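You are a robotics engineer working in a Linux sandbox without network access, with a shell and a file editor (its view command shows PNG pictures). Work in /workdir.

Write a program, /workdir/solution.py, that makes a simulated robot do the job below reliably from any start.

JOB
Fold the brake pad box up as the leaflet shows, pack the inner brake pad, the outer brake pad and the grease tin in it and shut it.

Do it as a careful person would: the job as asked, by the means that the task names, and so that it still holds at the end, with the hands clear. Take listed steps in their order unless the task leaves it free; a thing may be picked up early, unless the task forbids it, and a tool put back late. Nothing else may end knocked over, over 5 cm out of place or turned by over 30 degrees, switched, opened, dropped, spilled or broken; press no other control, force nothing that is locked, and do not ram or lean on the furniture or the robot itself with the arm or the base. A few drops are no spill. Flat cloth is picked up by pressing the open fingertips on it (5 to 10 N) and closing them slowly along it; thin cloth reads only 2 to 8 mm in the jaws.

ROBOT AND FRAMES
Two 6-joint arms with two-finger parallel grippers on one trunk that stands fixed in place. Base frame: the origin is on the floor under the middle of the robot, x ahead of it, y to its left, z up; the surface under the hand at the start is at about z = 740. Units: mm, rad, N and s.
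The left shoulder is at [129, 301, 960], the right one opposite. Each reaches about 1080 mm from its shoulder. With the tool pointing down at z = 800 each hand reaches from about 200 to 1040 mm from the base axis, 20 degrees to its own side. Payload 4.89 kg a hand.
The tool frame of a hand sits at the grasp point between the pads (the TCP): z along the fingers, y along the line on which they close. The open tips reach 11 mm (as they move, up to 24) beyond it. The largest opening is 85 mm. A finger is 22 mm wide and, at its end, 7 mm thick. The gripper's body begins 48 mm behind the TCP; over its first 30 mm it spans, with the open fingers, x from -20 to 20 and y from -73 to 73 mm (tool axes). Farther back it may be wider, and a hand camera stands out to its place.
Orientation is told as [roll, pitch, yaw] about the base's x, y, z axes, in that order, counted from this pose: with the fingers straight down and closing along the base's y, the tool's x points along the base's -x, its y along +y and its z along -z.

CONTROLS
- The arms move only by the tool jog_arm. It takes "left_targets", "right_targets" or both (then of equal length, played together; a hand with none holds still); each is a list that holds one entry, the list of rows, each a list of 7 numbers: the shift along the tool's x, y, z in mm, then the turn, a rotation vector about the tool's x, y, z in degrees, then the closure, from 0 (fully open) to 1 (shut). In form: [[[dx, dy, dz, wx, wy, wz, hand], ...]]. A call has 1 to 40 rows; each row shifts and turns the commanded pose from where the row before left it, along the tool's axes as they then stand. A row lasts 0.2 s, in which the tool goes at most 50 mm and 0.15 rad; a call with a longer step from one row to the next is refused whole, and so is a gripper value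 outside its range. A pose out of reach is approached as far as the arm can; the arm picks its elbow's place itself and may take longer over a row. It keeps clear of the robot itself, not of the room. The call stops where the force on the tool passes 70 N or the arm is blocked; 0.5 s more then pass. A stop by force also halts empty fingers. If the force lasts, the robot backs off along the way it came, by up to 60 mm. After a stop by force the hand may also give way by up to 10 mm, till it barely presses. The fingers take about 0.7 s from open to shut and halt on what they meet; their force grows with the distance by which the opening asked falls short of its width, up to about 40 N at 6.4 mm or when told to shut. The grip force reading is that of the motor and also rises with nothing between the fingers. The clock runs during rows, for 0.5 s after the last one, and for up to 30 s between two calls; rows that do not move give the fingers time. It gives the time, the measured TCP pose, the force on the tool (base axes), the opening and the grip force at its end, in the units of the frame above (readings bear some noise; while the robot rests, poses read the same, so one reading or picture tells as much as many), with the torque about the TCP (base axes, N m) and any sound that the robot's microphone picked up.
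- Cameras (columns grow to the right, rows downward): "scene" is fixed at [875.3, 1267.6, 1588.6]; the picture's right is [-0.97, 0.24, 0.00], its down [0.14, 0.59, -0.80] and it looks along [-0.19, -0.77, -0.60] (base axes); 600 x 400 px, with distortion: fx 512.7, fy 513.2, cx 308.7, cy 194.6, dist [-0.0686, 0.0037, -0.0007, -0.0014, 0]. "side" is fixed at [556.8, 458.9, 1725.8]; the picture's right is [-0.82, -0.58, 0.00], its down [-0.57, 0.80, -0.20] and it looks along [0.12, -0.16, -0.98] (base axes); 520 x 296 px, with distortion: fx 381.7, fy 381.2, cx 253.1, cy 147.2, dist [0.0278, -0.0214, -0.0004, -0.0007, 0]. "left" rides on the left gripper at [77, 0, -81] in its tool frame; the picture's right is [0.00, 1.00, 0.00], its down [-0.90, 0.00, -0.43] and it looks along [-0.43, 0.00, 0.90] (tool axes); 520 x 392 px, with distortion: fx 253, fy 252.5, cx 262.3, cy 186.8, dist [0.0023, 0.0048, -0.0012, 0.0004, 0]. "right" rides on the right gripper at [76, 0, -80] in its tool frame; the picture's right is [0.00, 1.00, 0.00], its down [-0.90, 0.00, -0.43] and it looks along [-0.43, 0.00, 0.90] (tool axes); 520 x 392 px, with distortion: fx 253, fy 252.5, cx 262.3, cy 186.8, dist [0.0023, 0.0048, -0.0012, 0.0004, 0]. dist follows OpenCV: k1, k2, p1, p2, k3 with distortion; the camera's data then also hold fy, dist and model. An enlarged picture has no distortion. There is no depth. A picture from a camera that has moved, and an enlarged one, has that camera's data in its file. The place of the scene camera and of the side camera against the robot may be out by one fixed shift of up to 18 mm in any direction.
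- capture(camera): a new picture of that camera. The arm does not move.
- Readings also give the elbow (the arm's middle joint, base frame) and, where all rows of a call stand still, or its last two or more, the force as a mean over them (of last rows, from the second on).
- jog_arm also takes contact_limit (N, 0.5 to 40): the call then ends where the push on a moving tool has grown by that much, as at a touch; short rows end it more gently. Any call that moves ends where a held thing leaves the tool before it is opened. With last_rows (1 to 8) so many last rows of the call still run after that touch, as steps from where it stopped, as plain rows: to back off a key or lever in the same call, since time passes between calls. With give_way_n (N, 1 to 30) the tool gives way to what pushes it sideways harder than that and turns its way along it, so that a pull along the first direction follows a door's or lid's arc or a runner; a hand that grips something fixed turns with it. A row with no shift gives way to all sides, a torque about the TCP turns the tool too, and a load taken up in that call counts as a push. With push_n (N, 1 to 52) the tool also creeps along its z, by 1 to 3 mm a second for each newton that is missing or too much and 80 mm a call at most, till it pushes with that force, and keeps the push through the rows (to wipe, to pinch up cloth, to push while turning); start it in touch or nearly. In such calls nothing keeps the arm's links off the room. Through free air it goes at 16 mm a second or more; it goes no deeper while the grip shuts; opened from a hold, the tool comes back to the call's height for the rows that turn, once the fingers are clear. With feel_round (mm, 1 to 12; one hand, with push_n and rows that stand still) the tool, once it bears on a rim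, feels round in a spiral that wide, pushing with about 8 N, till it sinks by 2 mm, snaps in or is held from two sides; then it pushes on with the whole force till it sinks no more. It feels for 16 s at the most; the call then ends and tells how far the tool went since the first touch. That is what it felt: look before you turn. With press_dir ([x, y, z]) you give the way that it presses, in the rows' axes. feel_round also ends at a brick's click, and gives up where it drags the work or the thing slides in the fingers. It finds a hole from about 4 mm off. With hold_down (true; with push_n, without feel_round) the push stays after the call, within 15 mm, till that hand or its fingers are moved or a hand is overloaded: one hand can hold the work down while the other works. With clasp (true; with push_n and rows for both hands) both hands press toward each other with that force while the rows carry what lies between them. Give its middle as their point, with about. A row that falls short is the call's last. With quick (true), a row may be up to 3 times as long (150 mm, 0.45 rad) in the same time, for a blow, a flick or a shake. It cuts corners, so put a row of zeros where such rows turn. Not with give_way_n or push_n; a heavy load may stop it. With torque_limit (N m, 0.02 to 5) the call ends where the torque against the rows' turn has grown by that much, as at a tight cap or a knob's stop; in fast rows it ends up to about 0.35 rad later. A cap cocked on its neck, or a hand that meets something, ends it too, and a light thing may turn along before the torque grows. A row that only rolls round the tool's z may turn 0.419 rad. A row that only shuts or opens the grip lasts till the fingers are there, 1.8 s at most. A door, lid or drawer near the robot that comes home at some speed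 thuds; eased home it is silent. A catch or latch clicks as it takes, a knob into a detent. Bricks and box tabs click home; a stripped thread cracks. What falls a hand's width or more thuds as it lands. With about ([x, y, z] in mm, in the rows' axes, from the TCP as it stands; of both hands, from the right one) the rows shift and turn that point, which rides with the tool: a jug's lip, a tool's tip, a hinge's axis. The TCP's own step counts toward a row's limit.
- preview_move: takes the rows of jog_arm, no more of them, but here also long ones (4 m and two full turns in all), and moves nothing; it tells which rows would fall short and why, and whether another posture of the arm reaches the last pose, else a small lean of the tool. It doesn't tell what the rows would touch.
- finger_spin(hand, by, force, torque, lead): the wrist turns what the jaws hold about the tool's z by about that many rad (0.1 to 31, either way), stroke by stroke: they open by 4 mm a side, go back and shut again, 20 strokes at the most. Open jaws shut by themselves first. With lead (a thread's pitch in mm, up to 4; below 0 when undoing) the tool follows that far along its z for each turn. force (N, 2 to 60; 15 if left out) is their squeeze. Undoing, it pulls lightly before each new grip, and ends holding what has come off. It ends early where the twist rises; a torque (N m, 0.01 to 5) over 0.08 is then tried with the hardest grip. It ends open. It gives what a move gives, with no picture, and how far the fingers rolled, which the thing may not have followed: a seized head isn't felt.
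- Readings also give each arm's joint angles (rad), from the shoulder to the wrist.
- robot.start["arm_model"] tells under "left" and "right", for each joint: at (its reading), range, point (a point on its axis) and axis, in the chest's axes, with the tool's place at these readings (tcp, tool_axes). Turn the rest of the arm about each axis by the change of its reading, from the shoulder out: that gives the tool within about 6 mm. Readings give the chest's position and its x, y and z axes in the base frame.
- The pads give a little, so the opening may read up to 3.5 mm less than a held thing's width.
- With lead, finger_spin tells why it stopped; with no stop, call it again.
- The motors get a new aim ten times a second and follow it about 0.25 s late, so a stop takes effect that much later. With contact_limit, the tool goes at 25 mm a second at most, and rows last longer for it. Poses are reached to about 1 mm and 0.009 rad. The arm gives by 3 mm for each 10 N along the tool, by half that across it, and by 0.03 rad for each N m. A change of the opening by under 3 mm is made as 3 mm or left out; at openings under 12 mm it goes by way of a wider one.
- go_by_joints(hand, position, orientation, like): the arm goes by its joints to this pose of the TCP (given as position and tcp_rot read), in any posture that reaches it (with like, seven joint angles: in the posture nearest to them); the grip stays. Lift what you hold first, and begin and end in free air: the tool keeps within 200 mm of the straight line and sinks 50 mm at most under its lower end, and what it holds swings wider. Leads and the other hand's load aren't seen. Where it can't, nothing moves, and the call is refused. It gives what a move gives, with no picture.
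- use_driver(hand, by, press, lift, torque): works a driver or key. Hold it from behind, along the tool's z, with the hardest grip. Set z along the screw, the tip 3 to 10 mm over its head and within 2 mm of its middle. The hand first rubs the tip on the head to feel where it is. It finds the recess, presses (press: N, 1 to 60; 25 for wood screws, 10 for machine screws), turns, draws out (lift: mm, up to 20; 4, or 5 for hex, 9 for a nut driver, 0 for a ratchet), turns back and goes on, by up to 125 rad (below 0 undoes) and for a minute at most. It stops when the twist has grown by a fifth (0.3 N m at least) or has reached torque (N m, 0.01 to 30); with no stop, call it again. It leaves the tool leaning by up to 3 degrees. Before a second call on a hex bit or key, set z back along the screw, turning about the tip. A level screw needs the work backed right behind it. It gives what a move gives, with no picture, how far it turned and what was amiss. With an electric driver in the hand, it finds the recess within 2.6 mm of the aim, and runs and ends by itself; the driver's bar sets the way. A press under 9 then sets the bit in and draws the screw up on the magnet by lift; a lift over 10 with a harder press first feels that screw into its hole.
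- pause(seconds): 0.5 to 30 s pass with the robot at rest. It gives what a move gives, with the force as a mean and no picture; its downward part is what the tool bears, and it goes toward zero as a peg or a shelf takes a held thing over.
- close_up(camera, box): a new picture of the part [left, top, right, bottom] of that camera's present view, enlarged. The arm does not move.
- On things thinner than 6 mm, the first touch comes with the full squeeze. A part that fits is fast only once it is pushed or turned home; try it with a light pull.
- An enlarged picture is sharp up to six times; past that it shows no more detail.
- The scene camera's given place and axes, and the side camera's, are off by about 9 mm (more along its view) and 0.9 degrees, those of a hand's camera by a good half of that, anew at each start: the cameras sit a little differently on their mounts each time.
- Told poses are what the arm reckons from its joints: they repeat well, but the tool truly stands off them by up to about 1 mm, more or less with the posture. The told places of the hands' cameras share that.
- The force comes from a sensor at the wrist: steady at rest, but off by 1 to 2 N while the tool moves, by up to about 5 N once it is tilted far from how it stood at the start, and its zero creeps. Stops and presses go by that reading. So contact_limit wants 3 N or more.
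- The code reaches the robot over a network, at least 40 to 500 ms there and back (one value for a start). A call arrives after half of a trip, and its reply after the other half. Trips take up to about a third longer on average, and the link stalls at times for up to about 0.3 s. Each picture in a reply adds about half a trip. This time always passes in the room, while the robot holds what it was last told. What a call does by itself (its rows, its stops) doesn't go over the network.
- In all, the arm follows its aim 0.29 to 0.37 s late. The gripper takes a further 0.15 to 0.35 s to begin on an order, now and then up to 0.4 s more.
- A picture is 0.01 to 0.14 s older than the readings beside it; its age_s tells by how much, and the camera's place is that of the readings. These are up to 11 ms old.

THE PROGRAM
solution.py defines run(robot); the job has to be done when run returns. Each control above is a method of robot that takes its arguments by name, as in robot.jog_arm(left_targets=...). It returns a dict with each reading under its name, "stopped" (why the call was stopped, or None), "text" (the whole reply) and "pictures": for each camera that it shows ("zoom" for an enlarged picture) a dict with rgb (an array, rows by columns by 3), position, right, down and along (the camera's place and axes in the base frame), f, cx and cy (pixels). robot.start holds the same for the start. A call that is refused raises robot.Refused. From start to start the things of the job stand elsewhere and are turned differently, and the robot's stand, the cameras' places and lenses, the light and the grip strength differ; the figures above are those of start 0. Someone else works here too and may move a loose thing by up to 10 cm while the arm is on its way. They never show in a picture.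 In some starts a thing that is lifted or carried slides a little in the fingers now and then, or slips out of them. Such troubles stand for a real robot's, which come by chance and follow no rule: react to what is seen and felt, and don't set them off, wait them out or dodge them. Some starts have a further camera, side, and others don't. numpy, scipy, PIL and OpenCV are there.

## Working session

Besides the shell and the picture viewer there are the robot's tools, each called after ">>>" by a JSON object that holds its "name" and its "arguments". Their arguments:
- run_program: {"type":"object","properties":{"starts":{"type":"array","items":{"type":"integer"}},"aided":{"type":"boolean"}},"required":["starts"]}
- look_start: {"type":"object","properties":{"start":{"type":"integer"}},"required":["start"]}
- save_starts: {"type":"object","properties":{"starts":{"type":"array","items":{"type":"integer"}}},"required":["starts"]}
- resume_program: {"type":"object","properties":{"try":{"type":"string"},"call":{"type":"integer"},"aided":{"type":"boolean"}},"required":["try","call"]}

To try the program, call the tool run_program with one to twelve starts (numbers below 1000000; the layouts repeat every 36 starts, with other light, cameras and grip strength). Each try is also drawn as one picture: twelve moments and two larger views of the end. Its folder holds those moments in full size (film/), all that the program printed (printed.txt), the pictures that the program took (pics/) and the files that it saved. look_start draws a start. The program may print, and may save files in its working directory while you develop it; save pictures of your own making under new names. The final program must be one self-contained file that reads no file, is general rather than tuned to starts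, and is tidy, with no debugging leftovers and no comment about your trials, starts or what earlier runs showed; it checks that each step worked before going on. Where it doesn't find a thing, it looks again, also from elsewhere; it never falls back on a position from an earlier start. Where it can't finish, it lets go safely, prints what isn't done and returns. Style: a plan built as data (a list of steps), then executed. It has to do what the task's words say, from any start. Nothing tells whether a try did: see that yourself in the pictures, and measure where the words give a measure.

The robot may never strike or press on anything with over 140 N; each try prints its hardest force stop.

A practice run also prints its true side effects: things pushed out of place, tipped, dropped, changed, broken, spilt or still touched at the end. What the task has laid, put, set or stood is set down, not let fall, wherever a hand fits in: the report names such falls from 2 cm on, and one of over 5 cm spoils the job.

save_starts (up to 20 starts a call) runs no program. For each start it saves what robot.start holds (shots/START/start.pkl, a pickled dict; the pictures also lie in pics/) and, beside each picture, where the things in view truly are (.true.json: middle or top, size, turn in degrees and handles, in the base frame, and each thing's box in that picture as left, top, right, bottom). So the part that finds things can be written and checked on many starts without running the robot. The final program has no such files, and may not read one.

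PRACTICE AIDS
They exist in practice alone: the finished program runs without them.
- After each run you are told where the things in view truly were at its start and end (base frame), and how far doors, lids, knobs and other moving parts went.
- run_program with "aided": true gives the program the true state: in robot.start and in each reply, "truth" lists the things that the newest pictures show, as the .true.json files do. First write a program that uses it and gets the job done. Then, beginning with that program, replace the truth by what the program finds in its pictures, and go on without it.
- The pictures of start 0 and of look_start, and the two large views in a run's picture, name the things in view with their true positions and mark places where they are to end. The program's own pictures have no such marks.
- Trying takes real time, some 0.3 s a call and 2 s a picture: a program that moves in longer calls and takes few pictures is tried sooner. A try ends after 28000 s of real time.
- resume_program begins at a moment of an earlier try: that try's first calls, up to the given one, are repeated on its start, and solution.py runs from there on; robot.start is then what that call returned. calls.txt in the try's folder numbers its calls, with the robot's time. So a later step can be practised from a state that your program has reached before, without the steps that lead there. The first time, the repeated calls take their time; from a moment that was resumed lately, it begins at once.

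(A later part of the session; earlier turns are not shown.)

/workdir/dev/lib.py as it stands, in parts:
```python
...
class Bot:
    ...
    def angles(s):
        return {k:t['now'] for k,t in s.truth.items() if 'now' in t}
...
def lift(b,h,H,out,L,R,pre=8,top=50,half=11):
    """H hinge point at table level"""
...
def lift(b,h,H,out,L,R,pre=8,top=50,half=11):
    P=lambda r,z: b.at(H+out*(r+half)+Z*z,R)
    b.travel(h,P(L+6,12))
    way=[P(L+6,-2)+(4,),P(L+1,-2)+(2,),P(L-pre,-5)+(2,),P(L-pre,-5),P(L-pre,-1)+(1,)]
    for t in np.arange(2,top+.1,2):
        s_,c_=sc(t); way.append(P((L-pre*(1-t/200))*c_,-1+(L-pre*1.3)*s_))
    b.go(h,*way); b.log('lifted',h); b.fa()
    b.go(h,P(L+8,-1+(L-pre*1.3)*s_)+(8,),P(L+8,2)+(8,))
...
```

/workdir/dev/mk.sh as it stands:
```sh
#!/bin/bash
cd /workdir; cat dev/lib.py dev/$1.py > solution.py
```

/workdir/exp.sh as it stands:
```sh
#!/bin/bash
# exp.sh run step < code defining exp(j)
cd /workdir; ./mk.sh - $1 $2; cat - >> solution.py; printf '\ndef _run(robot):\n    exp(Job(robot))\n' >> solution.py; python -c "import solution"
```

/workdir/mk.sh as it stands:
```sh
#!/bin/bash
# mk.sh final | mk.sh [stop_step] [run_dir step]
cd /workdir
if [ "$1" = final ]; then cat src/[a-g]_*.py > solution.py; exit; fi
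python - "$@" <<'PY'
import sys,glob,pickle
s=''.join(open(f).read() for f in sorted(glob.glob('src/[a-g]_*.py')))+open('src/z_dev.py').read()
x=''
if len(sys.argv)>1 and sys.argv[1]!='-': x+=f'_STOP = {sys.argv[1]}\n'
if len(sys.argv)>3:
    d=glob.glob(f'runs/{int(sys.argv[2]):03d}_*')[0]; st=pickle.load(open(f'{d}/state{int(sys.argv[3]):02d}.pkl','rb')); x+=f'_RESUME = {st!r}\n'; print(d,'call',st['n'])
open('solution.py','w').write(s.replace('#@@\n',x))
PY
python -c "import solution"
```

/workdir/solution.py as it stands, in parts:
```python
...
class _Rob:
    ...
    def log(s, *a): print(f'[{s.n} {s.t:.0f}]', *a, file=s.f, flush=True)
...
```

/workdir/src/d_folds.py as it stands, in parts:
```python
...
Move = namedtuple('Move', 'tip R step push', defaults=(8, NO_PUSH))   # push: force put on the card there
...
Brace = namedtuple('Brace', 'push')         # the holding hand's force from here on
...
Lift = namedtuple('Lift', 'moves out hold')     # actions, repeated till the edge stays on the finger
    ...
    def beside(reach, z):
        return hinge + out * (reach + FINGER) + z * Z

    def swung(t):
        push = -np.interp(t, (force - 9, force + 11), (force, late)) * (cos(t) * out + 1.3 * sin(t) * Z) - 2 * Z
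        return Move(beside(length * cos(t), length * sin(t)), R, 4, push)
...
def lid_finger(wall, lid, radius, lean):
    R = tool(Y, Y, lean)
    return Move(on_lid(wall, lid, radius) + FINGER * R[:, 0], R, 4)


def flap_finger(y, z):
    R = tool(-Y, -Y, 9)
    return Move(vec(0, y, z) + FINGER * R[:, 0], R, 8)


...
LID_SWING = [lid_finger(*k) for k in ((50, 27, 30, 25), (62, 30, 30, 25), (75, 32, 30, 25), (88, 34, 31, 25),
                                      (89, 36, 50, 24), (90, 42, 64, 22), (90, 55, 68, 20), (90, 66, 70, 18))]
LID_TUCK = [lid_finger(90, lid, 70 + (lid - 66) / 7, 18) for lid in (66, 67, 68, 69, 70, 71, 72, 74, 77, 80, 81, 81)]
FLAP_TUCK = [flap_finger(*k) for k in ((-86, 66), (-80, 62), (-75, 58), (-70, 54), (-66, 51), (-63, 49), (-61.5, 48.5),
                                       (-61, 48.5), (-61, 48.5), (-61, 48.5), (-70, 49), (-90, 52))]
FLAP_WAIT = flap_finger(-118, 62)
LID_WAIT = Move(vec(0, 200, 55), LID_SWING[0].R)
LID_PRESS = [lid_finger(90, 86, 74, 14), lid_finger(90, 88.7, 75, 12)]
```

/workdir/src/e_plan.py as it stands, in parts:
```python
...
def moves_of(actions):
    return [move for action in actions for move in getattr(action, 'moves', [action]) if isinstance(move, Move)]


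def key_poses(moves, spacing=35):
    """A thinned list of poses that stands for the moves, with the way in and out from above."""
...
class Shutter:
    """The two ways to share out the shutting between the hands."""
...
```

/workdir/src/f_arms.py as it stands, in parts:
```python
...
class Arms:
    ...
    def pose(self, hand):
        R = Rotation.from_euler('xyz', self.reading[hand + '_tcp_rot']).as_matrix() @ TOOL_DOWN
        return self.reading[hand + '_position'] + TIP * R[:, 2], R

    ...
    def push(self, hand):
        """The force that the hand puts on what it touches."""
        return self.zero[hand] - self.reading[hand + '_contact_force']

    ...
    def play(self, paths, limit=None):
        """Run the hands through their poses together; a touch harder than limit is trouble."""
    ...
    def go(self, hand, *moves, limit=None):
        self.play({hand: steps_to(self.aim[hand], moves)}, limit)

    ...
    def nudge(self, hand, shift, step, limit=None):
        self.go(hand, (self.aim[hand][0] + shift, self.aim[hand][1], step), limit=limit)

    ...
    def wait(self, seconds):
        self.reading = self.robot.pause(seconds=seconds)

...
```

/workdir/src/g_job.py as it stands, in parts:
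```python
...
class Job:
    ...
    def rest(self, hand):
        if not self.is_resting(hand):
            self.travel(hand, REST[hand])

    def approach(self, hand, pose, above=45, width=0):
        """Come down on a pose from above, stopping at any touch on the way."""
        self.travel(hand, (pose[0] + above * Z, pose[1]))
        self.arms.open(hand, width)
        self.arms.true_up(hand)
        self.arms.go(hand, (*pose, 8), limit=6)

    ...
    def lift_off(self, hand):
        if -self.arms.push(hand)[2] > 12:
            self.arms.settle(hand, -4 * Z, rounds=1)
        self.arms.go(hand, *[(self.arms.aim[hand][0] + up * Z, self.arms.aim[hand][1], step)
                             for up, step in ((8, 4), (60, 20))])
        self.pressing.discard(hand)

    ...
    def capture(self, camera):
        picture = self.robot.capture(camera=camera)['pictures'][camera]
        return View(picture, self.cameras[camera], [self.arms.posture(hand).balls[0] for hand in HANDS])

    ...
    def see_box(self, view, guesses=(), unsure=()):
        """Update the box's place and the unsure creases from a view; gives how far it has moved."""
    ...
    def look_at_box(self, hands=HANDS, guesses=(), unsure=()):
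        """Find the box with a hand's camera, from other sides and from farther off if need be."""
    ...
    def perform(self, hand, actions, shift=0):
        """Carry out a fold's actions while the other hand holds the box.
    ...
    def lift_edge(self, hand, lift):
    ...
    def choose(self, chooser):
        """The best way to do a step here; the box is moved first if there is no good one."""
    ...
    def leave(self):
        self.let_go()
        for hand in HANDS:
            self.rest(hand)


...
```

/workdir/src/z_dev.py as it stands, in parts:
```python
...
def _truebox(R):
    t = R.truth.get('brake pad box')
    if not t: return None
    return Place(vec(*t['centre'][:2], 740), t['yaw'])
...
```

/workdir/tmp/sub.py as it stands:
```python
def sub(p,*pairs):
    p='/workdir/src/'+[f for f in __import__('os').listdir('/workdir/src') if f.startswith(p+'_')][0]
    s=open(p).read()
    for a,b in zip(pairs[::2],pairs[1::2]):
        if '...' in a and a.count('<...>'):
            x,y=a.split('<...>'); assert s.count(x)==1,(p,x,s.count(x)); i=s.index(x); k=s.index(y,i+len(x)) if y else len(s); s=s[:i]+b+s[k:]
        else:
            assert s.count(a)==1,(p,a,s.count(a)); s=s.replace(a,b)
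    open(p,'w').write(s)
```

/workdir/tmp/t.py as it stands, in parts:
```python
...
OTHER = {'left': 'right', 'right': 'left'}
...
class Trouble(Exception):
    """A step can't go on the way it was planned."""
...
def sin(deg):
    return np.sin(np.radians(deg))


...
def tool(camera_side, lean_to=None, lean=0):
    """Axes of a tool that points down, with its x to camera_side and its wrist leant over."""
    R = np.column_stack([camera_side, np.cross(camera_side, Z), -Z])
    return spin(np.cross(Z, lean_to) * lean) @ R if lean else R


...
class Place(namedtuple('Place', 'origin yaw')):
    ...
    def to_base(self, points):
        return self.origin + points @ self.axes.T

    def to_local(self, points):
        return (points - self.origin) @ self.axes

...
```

```bash
cd /workdir; cat > lg.sh <<'EOF'
#!/bin/bash
# lg.sh run [from to]: the log without moves, or all of it between two calls
f=$(ls -d /workdir/runs/$(printf %03d $1)_*)/log.txt
if [ -z "$2" ]; then grep -v '^\[[0-9 ]*\]      ' $f; else awk -v a=$2 -v b=$3 '{n=substr($1,2)+0} n>=a&&n<=b' $f; fi | sed 's/  */ /g; s/\[ /[/g; s/ \]/]/g' | cut -c1-${W:-260}
EOF
chmod +x lg.sh; ./lg.sh 56 | head -24; ./lg.sh 56 505 530
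```

```text
[435 1160] ===== 13 pack the inner brake pad
[437 1164] sight_thing [950.9 355.1 740.] 51.0 score 0.86 from [948.9 353.1 740.] 50.0
[438 1164] label ('inner brake pad', np.float32(0.6058219))
[438 1164] thing inner brake pad [950.9 355.1 740.] 51.0 err [-0.1 2.1] 0.0
[447 1187] see share 0.99 moved 1.3 box [571.5 44.] 350.8 err [-0.7 0.9] -0.2 | fw=90/89 wt=57/89 iw=90/90 bw=24/31 lid=26/19 flap=48/48? ls=95/92 lfe=90 lbe=90/90 lw=92/90? rs=91/91 rfe=83 rbe=90/87 rw=89/88
[450 1198] STOPPED stopped in row 24 (left hand): the force on the tool changed by as much as was asked; the commanded pose now lies on the row's line, as far along as the tool got
[450 1198] TROUBLE stopped in row 24 (left hand): the force on the tool changed by as much as was asked; the commanded pose now lies on the row's line, as far along as the tool got ['pack', 'let_down', 'probe', 'go', 'play']
[455 1205] sight_thing [523.6 53.8 743.] 81.8 score 0.83 from [523.6 54.8 743.] 80.8
[455 1205] ===== 14 pack the outer brake pad
[458 1210] sight_thing [868.9 158.1 740.] 97.0 score 0.84 from [870.9 158.1 740.] 100.0
[459 1210] label ('outer brake pad', np.float32(0.6552545))
[459 1210] thing outer brake pad [868.9 158.1 740.] 97.0 err [-1.1 0.1] -1.0
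[468 1227] see share 0.98 moved 1.0 box [570.5 44.1] 350.8 err [-0.7 1.1] -0.2 | fw=90/89 wt=57/89 iw=90/90 bw=24/31 lid=26/19 flap=48/48? ls=95/92 lfe=90 lbe=90/90 lw=92/90? rs=91/91 rfe=83 rbe=90/87 rw=89/88
[471 1237] STOPPED stopped in row 24 (left hand): the force on the tool changed by as much as was asked; the commanded pose now lies on the row's line, as far along as the tool got
[471 1237] TROUBLE stopped in row 24 (left hand): the force on the tool changed by as much as was asked; the commanded pose now lies on the row's line, as far along as the tool got ['pack', 'let_down', 'probe', 'go', 'play']
[476 1244] sight_thing [619.3 37.3 743.] 82.8 score 0.83 from [619.3 39.3 743.] 80.8
[476 1244] ===== 15 pack the grease tin
[479 1249] sight_thing [805.9 86.1 740.] 0.0 score 0.84 from [804.9 89.1 740.] 0.0
[479 1249] thing grease tin [805.9 86.1 740.] 0.0 err [-0.1 -1.9] 42.0
[488 1267] see share 0.97 moved 0.5 box [570.9 44.3] 350.7 err [-1.3 1.1] -0.3 | fw=90/89 wt=57/89 iw=90/90 bw=24/31 lid=26/18 flap=48/48? ls=95/92 lfe=90 lbe=90/90 lw=92/90? rs=91/91 rfe=83 rbe=90/87 rw=89/88
[491 1277] STOPPED stopped in row 24 (left hand): the force on the tool changed by as much as was asked; the commanded pose now lies on the row's line, as far along as the tool got
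[491 1277] TROUBLE stopped in row 24 (left hand): the force on the tool changed by as much as was asked; the commanded pose now lies on the row's line, as far along as the tool got ['pack', 'let_down', 'probe', 'go', 'play']
[496 1284] sight_thing [570.3 48.2 743.] 170.7 score 0.71 from [571.3 47.2 743.] 170.7
[496 1284] ===== 16 shut the lid and tuck in its flap
[505 1305] left 3 tip [0.2 200.6 74.8] aim [-0. 200. 75.] push [0.2 0.4 -1.1] other [-0.2 -0.6 -0.1] w 0
[506 1307] left 3 tip [0.2 200.7 55.3] aim [-0. 200. 55.] push [-0.1 -0.2 0.] other [-0.5 -0.8 0.2] w 0
[507 1307] see share 0.87 moved 3.0 box [571.4 41.8] 350.8 err [-0.4 -1.3] -0.2 | fw=90/89 wt=57/89 iw=90/90 bw=24/31 lid=26/18 flap=48/48 ls=95/92 lfe=90 lbe=90/90 lw=92/90 rs=91/91? rfe=83 rbe=90/87 rw=89/88
[509 1319] left 52 tip [0.3 21.1 72.1] aim [0. 21.1 70.9] push [0.1 -1.8 -1.3] other [-0.4 -0.5 0.1] w 0
[510 1321] right 3 tip [0.5 -102.5 64.2] aim [-0. -102.9 64.3] push [0. -0.1 0.6] other [-0.1 -1.6 -1.7] w 0
[511 1325] left 12 tip [1.8 15. 60.9] aim [0. 13.4 53.9] push [-0.1 -5.7 -15.] other [-0.2 -0.2 0.6] w 0
[511 1325] right 12 tip [0.8 -101.3 50.5] aim [-0. -100.9 50.3] push [-0.2 -0.2 0.6] other [-0.1 -5.7 -15.] w 0
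[512 1327] right 6 tip [-0.3 -140.8 68.8] aim [-0. -140.9 68.3] push [-0.7 -1.2 0.6] other [-1.3 -1.4 -5.2] w 0
[513 1328] left 3 tip [1.2 11.4 52.8] aim [0. 9.8 45.4] push [1. -7.2 -16.5] other [-0.6 2.2 0.4] w 0
[515 1336] left 2 tip [2.1 12.2 53.6] aim [2.2 12.2 51.2] push [2.2 -1.2 -4.3] other [-0.2 -0.4 0.5] w 0
[519 1344] see share 0.98 moved 51.3 box [563.9 -8.7] 350.6 err [-0.2 0.3] -0.4 | fw=90/89 wt=57/89 iw=90/90 bw=45/50 lid=40/35 flap=31/28 ls=95/92 lfe=90 lbe=90/91 lw=92/90 rs=91/91? rfe=83 rbe=90/87 rw=89/88
[522 1353] see share 0.97 moved 1.3 box [563.7 -9.7] 350.7 err [-0.2 -0.8] -0.3 | fw=90/89 wt=57/89 iw=90/90 bw=45/50 lid=40/35 flap=31/28 ls=95/92? lfe=90 lbe=90/91 lw=92/90 rs=91/91 rfe=83 rbe=90/87 rw=89/88
[526 1365] right 6 tip [-0.4 -128.4 60.3] aim [-0. -128.9 60.3] push [-0.3 -0. 0.] other [-0.5 -0.9 1.] w 0
[527 1369] left 14 tip [-1. 199.1 75.3] aim [0. 200. 75.] push [-0.8 -0. 0.2] other [-0.2 -0.1 0.2] w 0
[528 1371] left 3 tip [0.2 199.5 75.4] aim [0. 200. 75.] push [-0.6 0.3 -0.1] other [-0.4 -0.2 0.4] w 0
[529 1372] left 3 tip [0.5 199.2 55.2] aim [0. 200. 55.] push [-0.1 0.5 0.6] other [-0.1 -0.1 0.] w 0
[530 1372] see share 0.87 moved 0.3 box [564. -9.6] 350.7 err [0.1 -0.6] -0.3 | fw=90/89 wt=57/89 iw=90/90 bw=45/50 lid=40/35 flap=31/28 ls=95/92 lfe=90 lbe=90/91 lw=92/90 rs=91/91? rfe=83 rbe=90/87 rw=89/88
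```

View /workdir/runs/056_start4/film.png

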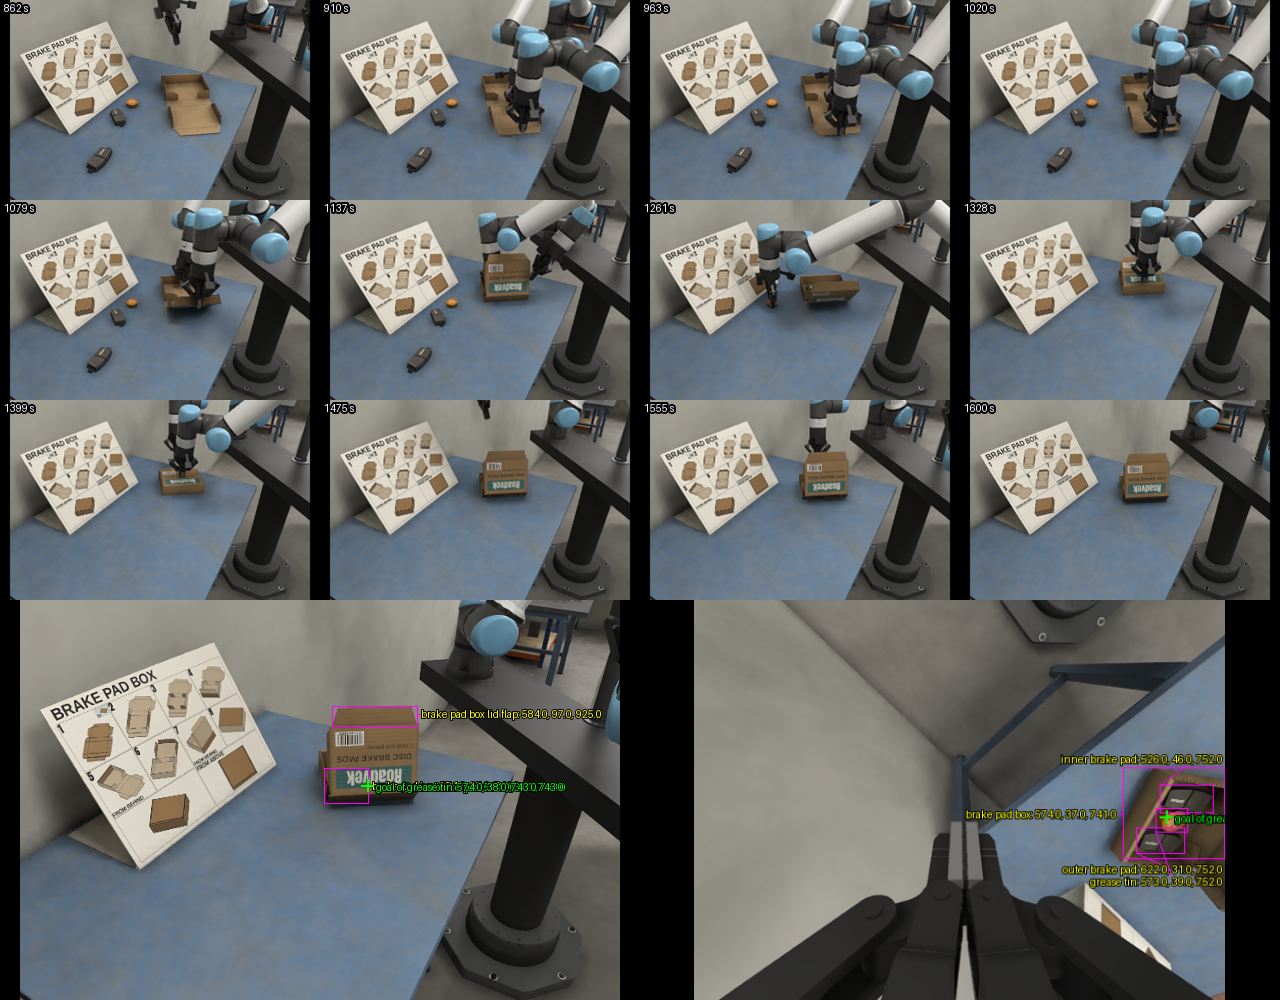

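```bash
cd /workdir/tmp; python - <<'EOF'
from sub import sub
sub('d',"def flap_finger(y, z):\n    R = tool(-Y, -Y, 9)","def flap_finger(y, z, lean=9):\n    R = tool(-Y, -Y, lean)",
"# Shutting: one finger swings the lid over while the other waits, then both tuck the flap in.",
"# Shutting: one finger swings the lid over while the other backs the box, then both tuck the flap in.",
"FLAP_WAIT = flap_finger(-118, 62)\n","""FLAP_WAIT = flap_finger(-118, 62)
BACKSTOP = [flap_finger(-98, 28, 26), flap_finger(-77, 26, 26)]
FLAP_REACH = [flap_finger(-102, 30, 26), flap_finger(-104, 66), flap_finger(-92, 66)]
""",
"Lift = namedtuple('Lift', 'moves out hold')     # actions, repeated till the edge stays on the finger",
"Lift = namedtuple('Lift', 'moves rise rest out hold')   # grip an edge and rise, till it stays on the finger",
"""    return [start, Brace(5 * out - 45 * Z), Lift(<...>def push_over""",
"""    rest = [swung(t) for t in range(22, top + 1, 2)] + [Move(beside(length + 8, length * sin(top) - 4), R)]
    return [start, Brace(5 * out - 45 * Z), Lift(first, [swung(t) for t in range(0, 21, 2)], rest, out, late / 2)]


""")
sub('e',"key_poses([FLAP_WAIT] + FLAP_TUCK)","key_poses([FLAP_WAIT] + BACKSTOP + FLAP_TUCK)",
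"""    return [move for action in actions for move in getattr(action, 'moves', [action]) if isinstance(move, Move)]""",
"""    parts = [action.moves + action.rise + action.rest if isinstance(action, Lift) else getattr(action, 'moves', [action])
             for action in actions]
    return [move for part in parts for move in part if isinstance(move, Move)]""")
sub('g',"    def lift_edge(self<...>    def choose",
'''    def lift_edge(self, hand, lift):
        """Gives how far from its seen place the edge was felt."""
        arms, box = self.arms, self.room.box
        out, touch = box.axes @ lift.out, box.to_base(moves_of(lift.moves)[-1].tip)
        for _ in range(4):
            shift = self.perform(hand, lift.moves)
            felt = (arms.pose(hand)[0] - touch) @ out * out
            self.perform(hand, lift.rise, shift)
            if -arms.push(hand) @ out > lift.hold:
                self.perform(hand, lift.rest, shift)
                return felt
            arms.nudge(hand, 22 * out, 8)
        raise Trouble('the edge keeps slipping off the finger')

''',
"""        arms.go(swinger, *path([near] + LID_SWING))
        arms.go(tucker, *path([flap_finger(-92, 66)]))
        arms.play({swinger: [move[:2] for move in path(LID_TUCK)], tucker: [move[:2] for move in path(FLAP_TUCK)]})
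""","""        arms.go(tucker, *path(BACKSTOP))
        arms.go(swinger, *path([near] + LID_SWING), limit=10)
        arms.go(tucker, *path(FLAP_REACH))
        arms.play({swinger: [move[:2] for move in path(LID_TUCK)], tucker: [move[:2] for move in path(FLAP_TUCK)]}, 9)
""","{'flap': (35, 85)}","{'flap': (46, 80)}")
EOF
cd ..; ./exp.sh 56 16 <<'EOF'
def ang(j,tag,*hs):
    j.robot.capture(camera='scene'); f=set(j.robot.fresh); j.robot.capture(camera='side'); f|=j.robot.fresh; j.robot.capture(camera=hs[1]); f|=j.robot.fresh; B=j.room.box; t=_truebox(j.robot)
    print(tag,[(k,j.robot.truth[k]['now']) for k in ('back wall','lid','flap','left wing','right wing') if k in f],B.to_local(t.origin)[:2],*[(B.to_local(j.arms.pose(h)[0])[1:].round(1).tolist(),(j.arms.push(h)@B.axes)[1:].round(1).tolist()) for h in hs])
def exp(j):
    room, arms = j.room, j.arms
    j.look_at_box(); swinger, = j.choose(Shutter()); tucker = OTHER[swinger]; j.rest(swinger)
    j.approach(tucker, room.box.pose(FLAP_WAIT[:2])); j.pressing.add(tucker)
    j.approach(swinger, room.box.pose(LID_WAIT[:2]), above=20); j.pressing.add(swinger); j.see_box(j.capture(tucker))
    def path(moves): return [room.box.pose(move[:3]) for move in moves]
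    near = lid_finger(min(room.angles['back wall'], 48) - 8, 20, 30, 25)._replace(step=10)
    arms.go(tucker, *path(BACKSTOP))
    for i,m in enumerate([near] + LID_SWING): arms.go(swinger, *path([m]), limit=10); ang(j,f's{i}',swinger,tucker)
    arms.go(tucker, *path(FLAP_REACH)); ang(j,'reach',swinger,tucker)
    for i in range(0,12,2):
        arms.play({swinger: [move[:2] for move in path(LID_TUCK[i:i+2])], tucker: [move[:2] for move in path(FLAP_TUCK[i:i+2])]}, 9); ang(j,f't{i}',swinger,tucker)
    arms.go(tucker, *path([flap_finger(-130, 70)])); arms.go(swinger, *path(LID_PRESS)); ang(j,'press',swinger,tucker); arms.wait(6); j.lift_off(swinger); ang(j,'end',swinger,tucker)
    j.pressing.clear(); j.leave(); arms.wait(10); ang(j,'end',swinger,tucker)
EOF
```

```text
runs/056_start4 call 496
```

>>> {"name": "resume_program", "arguments": {"try": "056_start4", "call": 496, "aided": true}}

```text
start 4: the program ran to its end; ended at 1341 s after 57 calls; force stops 0; side effects: pad box lid is still touched; pad box flap is still touched; picture: runs/057_start4/film.png
truly, at the start (base frame, mm): brake pad box middle [597.0, 137.0, 741.0], turned -7.0 degrees; inner brake pad middle [951.0, 353.0, 749.0], turned 51.0 degrees; brake pad box inside top [597.0, 138.0, 743.0], turned -7.0 degrees; outer brake pad middle [870.0, 158.0, 749.0], turned 98.0 degrees; grease tin middle [806.0, 88.0, 749.0], turned 138.0 degrees; brake pad box inner wall middle [578.0, -7.0, 741.0], turned to 0.0 degrees (shut 90.0, open 0.0); brake pad box wall top middle [581.0, 17.0, 741.0], turned to -0.0 degrees (shut 90.0, open 0.0); brake pad box front wall middle [585.0, 42.0, 741.0], turned to -0.0 degrees (shut 90.0, open 0.0); brake pad box right front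 ear middle [696.0, 25.0, 741.0], turned to -0.0 degrees (shut 90.0, open 0.0); brake pad box left lid wing middle [519.0, 338.0, 741.0], turned to 0.0 degrees (shut 90.0, open 0.0); brake pad box left front ear middle [472.0, 54.0, 741.0], turned to -0.0 degrees (shut 90.0, open 0.0); brake pad box lid flap middle [632.0, 407.0, 741.0], turned to 0.0 degrees (shut 90.0, open 0.0); brake pad box lid middle [621.0, 321.0, 741.0], turned to 0.0 degrees (shut 90.0, open 0.0); brake pad box right side middle [709.0, 122.0, 741.0], turned to 0.0 degrees (shut 90.0, open 0.0); brake pad box left back ear middle [497.0, 246.0, 741.0], turned to 0.0 degrees (shut 90.0, open 0.0); brake pad box back wall middle [609.0, 232.0, 741.0], turned to -0.0 degrees (shut 90.0, open 0.0)
truly, at the end (base frame, mm): brake pad box middle [571.0, 40.0, 741.0], turned -9.0 degrees; inner brake pad middle [523.0, 51.0, 752.0], turned 82.0 degrees; brake pad box inside top [571.0, 42.0, 743.0], turned -9.0 degrees; outer brake pad middle [620.0, 36.0, 752.0], turned 81.0 degrees; grease tin middle [570.0, 44.0, 752.0], turned 129.0 degrees; brake pad box lid middle [573.0, 52.0, 815.0], turned to 63.2 degrees (shut 90.0, open 0.0); brake pad box lid flap middle [561.0, -22.0, 834.0], turned to 67.1 degrees (shut 90.0, open 0.0); brake pad box wall top middle [560.0, -30.0, 785.0], turned to 89.1 degrees (shut 90.0, open 0.0); brake pad box front wall middle [559.0, -33.0, 763.0], turned to 89.3 degrees (shut 90.0, open 0.0); brake pad box inner wall middle [560.0, -26.0, 763.0], turned to 89.9 degrees (shut 90.0, open 0.0); brake pad box back wall middle [583.0, 113.0, 763.0], turned to 90.5 degrees (shut 90.0, open 0.0); brake pad box right lid wing middle [657.0, 28.0, 802.0], turned to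 88.5 degrees (shut 90.0, open 0.0); brake pad box left lid wing middle [485.0, 56.0, 802.0], turned to 90.1 degrees (shut 90.0, open 0.0); brake pad box right back ear middle [648.0, 99.0, 763.0], turned to 89.9 degrees (shut 90.0, open 0.0); brake pad box left back ear middle [516.0, 120.0, 762.0], turned to 90.1 degrees (shut 90.0, open 0.0); brake pad box right side middle [661.0, 26.0, 763.0], turned to 90.7 degrees (shut 90.0, open 0.0)
truly, parts that move: brake pad box inner wall turns from 90 (shut) to 0 (open) degrees: 0 at the start, 0 to 89.9 on the way, 89.9 at the end; brake pad box wall top turns from 90 (shut) to 0 (open) degrees: -0 at the start, -0 to 89.1 on the way, 89.1 at the end; brake pad box front wall turns from 90 (shut) to 0 (open) degrees: -0 at the start, -0 to 89.4 on the way, 89.3 at the end; brake pad box right front ear turns from 90 (shut) to 0 (open) degrees: -0 at the start, -0 to -0 on the way, -0 at the end; brake pad box left lid wing turns from 90 (shut) to 0 (open) degrees: 0 at the start, 0 to 90.1 on the way, 90.1 at the end; brake pad box left front ear turns from 90 (shut) to 0 (open) degrees: -0 at the start, -0 to -0 on the way, -0 at the end; brake pad box lid flap turns from 90 (shut) to 0 (open) degrees: 0 at the start, 0 to 94.6 on the way, 67.1 at the end; brake pad box lid turns from 90 (shut) to 0 (open) degrees: 0 at the start, 0 to 64.1 on the way, 63.2 at the end
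), ('right wing', 88.4)] [ 0.3 -2.3] ([120.7, 58.6], [-2.7, 0.8]) ([-87.6, 21.9], [4.3, 0.2])
s2 [('back wall', 60.8), ('lid', 28.2), ('flap', 51.2), ('left wing', 90.1), ('right wing', 88.4)] [ 0.3 -2.3] ([105.3, 65.4], [-2.4, 0.7]) ([-87.5, 21.8], [4.0, 0.0])
s3 [('back wall', 72.5), ('lid', 32.3), ('flap', 51.2), ('left wing', 90.1), ('right wing', 88.4)] [ 0.3 -2.3] ([88.2, 68.3], [-2.8, 0.1]) ([-87.5, 21.8], [3.5, 0.1])
s4 [('back wall', 86.2), ('lid', 32.9), ('flap', 51.2), ('left wing', 90.1), ('right wing', 88.4)] [ 0.3 -2.3] ([70.6, 67.3], [-2.3, -0.3]) ([-87.4, 21.8], [3.9, 0.0])
s5 [('back wall', 89.5), ('lid', 32.4), ('flap', 51.1), ('left wing', 90.1), ('right wing', 88.4)] [ 0.3 -2.3] ([57.5, 82.1], [-1.2, 1.1]) ([-87.4, 21.9], [3.5, 0.0])
s6 [('back wall', 90.6), ('lid', 38.9), ('flap', 51.1), ('left wing', 90.1), ('right wing', 88.4)] [ 0.3 -2.3] ([42.5, 89.7], [-1.9, 0.2]) ([-87.3, 21.9], [3.4, -0.1])
s7 [('back wall', 90.6), ('lid', 52.0), ('flap', 51.1), ('left wing', 90.1), ('right wing', 88.5)] [ 0.3 -2.3] ([29.6, 82.1], [-1.8, -0.9]) ([-87.2, 21.9], [3.0, -0.1])
s8 [('back wall', 90.6), ('lid', 63.4), ('flap', 51.0), ('left wing', 90.1), ('right wing', 88.5)] [ 0.3 -2.3] ([21.1, 72.1], [-2.6, -1.1]) ([-87.2, 21.9], [2.9, 0.1])
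reach [('back wall', 90.6), ('lid', 63.5), ('flap', 51.0), ('left wing', 90.1), ('right wing', 88.5)] [ 0.3 -2.3] ([20.7, 71.9], [-1.3, -0.3]) ([-102.8, 64.4], [-0.1, -0.1])
t0 [('back wall', 90.6), ('lid', 64.1), ('flap', 51.0), ('left wing', 90.1), ('right wing', 88.5)] [ 0.3 -2.3] ([20.6, 71.2], [-0.8, -1.2]) ([-91.1, 60.5], [0.1, -0.6])
Traceback (most recent call last):
  File "solution.py", line 2028, in run
    try: _run(R)
         ~~~~^^^
  File "solution.py", line 2051, in _run
    exp(Job(robot))
    ~~~^^^^^^^^^^^^
  File "solution.py", line 2046, in exp
    arms.play({swinger: [move[:2] for move in path(LID_TUCK[i:i+2])], tucker: [move[:2] for move in path(FLAP_TUCK[i:i+2])]}, 9); ang(j,f't{i}',swinger,tucker)
    ~~~~~~~~~^^^^^^^^^^^^^^^^^^^^^^^^^^^^^^^^^^^^^^^^^^^^^^^^^^^^^^^^^^^^^^^^^^^^^^^^^^^^^^^^^^^^^^^^^^^^^^^^^^^^^^^^^^^^^^^^^^^
  File "solution.py", line 1973, in new
    out = old(self, *a, **k)
  File "solution.py", line 1257, in play
    raise Trouble(self.reading['stopped'] or 'an arm fell short of its aim')
<run_path>.Trouble: stopped in row 2 (left hand): the force on the tool changed by as much as was asked; the commanded pose now lies on the row's line, as far along as the tool got
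```

```bash
cd /workdir; ls; wc -l src/*; ls -t runs 2>/dev/null | head; cat mk.sh exp.sh lg.sh x.sh
```

```text
dev
exp.sh
lg.sh
mk.sh
pics
runs
shots
solution.py
src
start0
tmp
x.sh
   151 src/a_base.py
   115 src/b_box.py
   304 src/c_see.py
   180 src/d_folds.py
   448 src/e_plan.py
    98 src/f_arms.py
   621 src/g_job.py
   114 src/z_dev.py
  2031 total
057_start4
056_start4
055_start4
054_start4
053_start4
052_start4
051_start4
050_start4
049_start23
048_start23
#!/bin/bash
# mk.sh final | mk.sh [stop_step] [run_dir step]
cd /workdir
if [ "$1" = final ]; then cat src/[a-g]_*.py > solution.py; exit; fi
python - "$@" <<'PY'
import sys,glob,pickle
s=''.join(open(f).read() for f in sorted(glob.glob('src/[a-g]_*.py')))+open('src/z_dev.py').read()
x=''
if len(sys.argv)>1 and sys.argv[1]!='-': x+=f'_STOP = {sys.argv[1]}\n'
if len(sys.argv)>3:
    d=glob.glob(f'runs/{int(sys.argv[2]):03d}_*')[0]; st=pickle.load(open(f'{d}/state{int(sys.argv[3]):02d}.pkl','rb')); x+=f'_RESUME = {st!r}\n'; print(d,'call',st['n'])
open('solution.py','w').write(s.replace('#@@\n',x))
PY
python -c "import solution"
#!/bin/bash
# exp.sh run step < code defining exp(j)
cd /workdir; ./mk.sh - $1 $2; cat - >> solution.py; printf '\ndef _run(robot):\n    exp(Job(robot))\n' >> solution.py; python -c "import solution"
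#!/bin/bash
# lg.sh run [from to]: the log without moves, or all of it between two calls
f=$(ls -d /workdir/runs/$(printf %03d $1)_*)/log.txt
if [ -z "$2" ]; then grep -v '^\[[0-9 ]*\]      ' $f; else awk -v a=$2 -v b=$3 '{n=substr($1,2)+0} n>=a&&n<=b' $f; fi | sed 's/  */ /g; s/\[ /[/g; s/ \]/]/g' | cut -c1-${W:-260}
#!/bin/bash
# run stdin with the sources and the capture helpers
cd /workdir; cat src/[a-g]_*.py tmp/capl.py - > tmp/x$$.py; python tmp/x$$.py "$@"; rm tmp/x$$.py
```

```bash
cd /workdir; cat src/a_base.py src/b_box.py
```

```text
"""Fold the brake pad box, pack the two pads and the grease tin, and shut it.

Lengths are in mm, angles in degrees. A hand's pose is (tip, R): the point where the shut
fingers end, and the tool's axes. The box frame has its origin on the table under the middle
of the box's floor, y towards the lid and z up.
"""
import contextlib
import itertools
from collections import namedtuple

import cv2
import numpy as np
from scipy.optimize import least_squares
from scipy.spatial import cKDTree
from scipy.spatial.transform import Rotation

X, Y, Z = np.eye(3)
HANDS = ('left', 'right')
OTHER = {'left': 'right', 'right': 'left'}
SIGN = {'left': 1, 'right': -1}
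TOOL_DOWN = np.diag([-1., 1., -1.])
TABLE_Z = 740.
TIP = 24.
FINGER = 11.
FULL_OPENING = 85.2


class Trouble(Exception):
    """A step can't go on the way it was planned."""


# ---------------------------------------------------------------- geometry

def vec(*parts):
    return np.array(parts, float)


def unit(v):
    return v / np.linalg.norm(v)


def sin(deg):
    return np.sin(np.radians(deg))


def cos(deg):
    return np.cos(np.radians(deg))


def heading(deg):
    return vec(cos(deg), sin(deg), 0)


def bearing(v):
    return np.degrees(np.arctan2(v[1], v[0]))


def wrap(deg):
    return (deg + 180) % 360 - 180


def spin(turn):
    """The rotation by a vector whose length is in degrees."""
    return cv2.Rodrigues(np.radians(turn))[0]


def turn_of(R):
    return np.degrees(Rotation.from_matrix(R).as_rotvec())


def tool(camera_side, lean_to=None, lean=0):
    """Axes of a tool that points down, with its x to camera_side and its wrist leant over."""
    R = np.column_stack([camera_side, np.cross(camera_side, Z), -Z])
    return spin(np.cross(Z, lean_to) * lean) @ R if lean else R


def stack(poses):
    return np.array([p[0] for p in poses]), np.array([p[1] for p in poses])


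def resting_on(point, R):
    """The pose in which the lowest corner of the shut fingers touches the point."""
    return point + R[:, :2] @ (vec(FINGER, 7) * np.clip(R[2, :2] * 10, -1, 1)), R


def finger_shortfall(opening):
    """How far the fingertips stay behind the tip point at this opening."""
    return 57 - np.sqrt(57.5 ** 2 - (37 - (FULL_OPENING - opening) / 2) ** 2)


# ---------------------------------------------------------------- the arms' shape

# Balls that cover the gripper: tool x, tool y, height over the tip, radius.
GRIPPER = np.array([
    (0, 0, 13, 13), (0, 0, 32, 15), (0, 17, 56, 18), (0, -17, 56, 18), (0, 44, 90, 20),
    (0, -44, 90, 20), (0, 0, 88, 22), (0, 28, 116, 22), (0, -28, 116, 22), (-38, 0, 127, 22),
    (82, 0, 127, 26), (52, 0, 152, 14), (0, 0, 150, 41), (0, 0, 188, 41), (0, 0, 226, 41)], float)
LINK_RADII = vec(42, 42, 42, 42, 42, 42, 42, 42, 42, 42, 44, 48, 60, 60, 60, 52, 52, 52, 52, 62)
RADII = np.concatenate([GRIPPER[:, 3], LINK_RADII])
JOINT_STIFFNESS = vec(2000, 2000, 2000, 500, 500, 500)


def gripper_balls(tips, Rs):
    return tips[:, None] + np.einsum('nij,kj->nki', Rs, GRIPPER[:, :3] * (1, 1, -1))


class Posture:
    """Where an arm's joints and links lie for a row of hand poses."""

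    def __init__(self, hand, tips, Rs):
        s = SIGN[hand]
        self.z = z = Rs[:, :, 2]
        self.wrist = wrist = tips - 266 * z
        self.shoulder = shoulder = vec(60, 420 * s, 960) + 0 * tips
        out = wrist - shoulder
        radius = np.maximum(np.hypot(out[:, 0], out[:, 1]), 135)
        pan = np.arctan2(out[:, 1], out[:, 0]) + s * np.arcsin(134 / radius)
        ahead = np.stack([np.cos(pan), np.sin(pan), 0 * pan], 1)
        self.across = across = s * np.cross(ahead, Z)
        bend = -s * np.cross(z, across)
        self.bend = bend = bend / np.linalg.norm(bend, axis=1, keepdims=True)
        self.knuckle = knuckle = wrist - 100 * bend
        far, high = ((knuckle - shoulder) * ahead).sum(1), knuckle[:, 2] - 960
        span = np.hypot(far, high)
        fold = np.arccos(np.clip((span ** 2 - 425 ** 2 - 392 ** 2) / (2 * 425 * 392), -1, 1))
        rise = np.arctan2(far, high) - np.arctan2(392 * np.sin(fold), 425 + 392 * np.cos(fold))
        self.elbow = elbow = shoulder + 425 * (np.sin(rise)[:, None] * ahead + np.cos(rise)[:, None] * Z)
        self.pan = np.degrees(pan)
        self.roll = roll = np.degrees(np.arctan2((Rs[:, :, 1] * bend).sum(1), -(Rs[:, :, 0] * bend).sum(1)))
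        self.slack = np.minimum.reduce([2 * (812 - span), far - 170, 5 * (172 - abs(roll))])
        fore, upper = knuckle - 130 * across, elbow + 138 * across
        links = [wrist + 8 * z, wrist - 22 * z, wrist + 20 * bend, wrist - 50 * bend, knuckle + 20 * across,
                 knuckle - 50 * across, fore - 20 * across]
        links += [fore + (elbow - fore) * k for k in (.15, .32, .49, .66, .83)]
        links += [elbow, elbow + 80 * across, upper + 10 * across]
        links += [upper + (shoulder - elbow) * k for k in (.2, .4, .6, .8, 1)]
        self.balls = np.concatenate([gripper_balls(tips, Rs), np.stack(links, 1)], 1)

    def compliance(self):
        """How far the tip gives for each newton, in the first of the poses."""
        z, tip = self.z[0], self.wrist[0] + 266 * self.z[0]
        axes = ((Z, self.shoulder), (self.across[0], self.shoulder), (self.across[0], self.elbow),
                (self.across[0], self.knuckle), (self.bend[0], self.wrist), (z, self.wrist))
        J = np.array([np.cross(axis, tip - point[0]) for axis, point in axes]).T
        return .85 * (J / JOINT_STIFFNESS @ J.T / 1000 + .17 * np.eye(3) + .13 * np.outer(z, z))


def gaps(a, ra, b, rb):
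    """Smallest gap between each set of balls in a and the balls b."""
    d2 = (a * a).sum(-1)[..., None] + (b * b).sum(-1) - 2 * a @ b.T
    return (np.sqrt(np.maximum(d2, 0)) - ra[:, None] - rb).min((-1, -2))


# ---------------------------------------------------------------- the shapes of the box and the things

CARD = 3.
Panel = namedtuple('Panel', 'parent hinge out outline')


def both_halves(half):
    return half + [(-x, y) for x, y in reversed(half)]


def flat_panels():
    """Every panel of the flat blank: what it hangs on, its crease and its outline."""
    panels = {
        'floor': Panel(None, (0, 0), Y, both_halves([(91.5, -74), (91.5, 74)])),
        'front wall': Panel('floor', (0, -74), -Y, both_halves([(93, -117), (93, -78), (91.5, -74)])),
        'wall top': Panel('front wall', (0, -117), -Y, both_halves([(88.5, -124), (89, -117)])),
        'inner wall': Panel('wall top', (0, -124), -Y, both_halves(
            [(32, -164), (35, -167), (65, -167), (68, -164), (85.2, -164), (88.5, -124)])),
        'back wall': Panel('floor', (0, 74), Y, both_halves([(91.5, 74), (91.5, 117)])),
        'lid': Panel('back wall', (0, 117), Y, both_halves([(87, 117), (87, 255)])),
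        'flap': Panel('lid', (0, 255), Y, both_halves([(81.5, 255), (70.5, 289.5)])),
    }
    for s, name in ((-1, 'left '), (1, 'right ')):
        for part, parent, hinge, out, outline in (
                ('side', 'floor', (91.5, 0), s * X, [(91.5, -70.7), (134.5, -70.7), (134.5, 70.7), (91.5, 70.7)]),
                ('front ear', name + 'side', (0, -70.7), -Y,
                 [(94.5, -126), (121.5, -126), (132.3, -106), (132.3, -70.7), (94.5, -70.7)]),
                ('back ear', name + 'side', (0, 70.7), Y,
                 [(94.5, 70.7), (132.3, 70.7), (132.3, 100), (122, 120), (94.5, 120)]),
                ('wing', 'lid', (87, 0), s * X, [(87, 122), (94, 124), (100, 128), (107.5, 135.5), (115.4, 148),
                                                 (121.7, 161), (121.7, 234), (87, 248)])):
            panels[name + part] = Panel(parent, (s * hinge[0], hinge[1]), out, [(s * x, y) for x, y in outline[::s]])
    return panels


PANELS = flat_panels()
FLAT = {name: 0. for name in PANELS}
SIDE_NAME = {-1: 'left ', 1: 'right '}


def rim(outline, spacing):
    """Points along a counter-clockwise outline, with its direction at each."""
    points, along = [], []
    for a, b in zip(np.array(outline, float), np.roll(outline, -1, 0)):
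        n = max(1, round(np.linalg.norm(b - a) / spacing))
        points += [a + (b - a) * (i + .5) / n for i in range(n)]
        along += [unit(b - a)] * n
    return np.array(points), np.array(along)


def raised(points, z):
    points = np.asarray(points, float)
    return np.concatenate([points, np.full(points.shape[:-1] + (1,), float(z))], -1)


def fold(angles):
    """For each panel (R, t) that takes its flat points to where they are at these crease angles."""
    frames = {'floor': (np.eye(3), np.zeros(3))}
    for name, panel in PANELS.items():
        if panel.parent:
            R, t = frames[panel.parent]
            turn, hinge = spin(vec(panel.out[1], -panel.out[0], 0) * angles[name]), vec(*panel.hinge, CARD / 2)
            frames[name] = R @ turn, R @ (hinge - turn @ hinge) + t
    return frames


def card_points(angles):
    """Points that outline the folded card in the box frame, for keeping clear of it."""
    return np.concatenate([raised(rim(PANELS[name].outline, 14)[0], CARD / 2) @ R.T + t
                           for name, (R, t) in fold(angles).items()])


class Place(namedtuple('Place', 'origin yaw')):
    """A frame that stands upright on the table."""

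    @property
    def axes(self):
        c, s = cos(self.yaw), sin(self.yaw)
        return np.array([[c, -s, 0], [s, c, 0], [0, 0, 1]])

    def to_base(self, points):
        return self.origin + points @ self.axes.T

    def to_local(self, points):
        return (points - self.origin) @ self.axes

    def pose(self, local):
        return (self.to_base(local[0]), self.axes @ local[1]) + tuple(local[2:])

    def moved(self, dx, dy, turn=0):
        return Place(self.origin + (dx, dy, 0), self.yaw + turn)


def slab(outline, low, high):
    return np.concatenate([raised(outline, low), raised(outline, high)])


def placed(parts, place, angles=None):
    """The points of each slab in the base frame; angles are those of the box's creases."""
    if angles is None:
        return [place.to_base(points) for points in parts.values()]
    return [place.to_base(parts[name] @ R.T + t) for name, (R, t) in fold(angles).items()]


THING_HEIGHT = 18.
BOX = {name: slab(panel.outline, 0, CARD) for name, panel in PANELS.items()}
RIMS = {name: np.stack([raised(points, 0), raised(points, CARD), raised(points + along, 0)], 1)
        for name, panel in PANELS.items() for points, along in [rim(panel.outline, 7)]}
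PAD = {'lining': slab(both_halves([(34, -21), (43, -8), (43, 8), (34, 21)]), 0, THING_HEIGHT),
       'lugs': slab(both_halves([(54, -7), (54, 7)]), 0, 6)}
TIN = {'lid': slab([23 * heading(t)[:2] for t in range(0, 360, 15)], 0, THING_HEIGHT)}
INNER, OUTER, GREASE = 'inner brake pad', 'outer brake pad', 'grease tin'
SOLIDS = {INNER: PAD, OUTER: PAD, GREASE: TIN}
```

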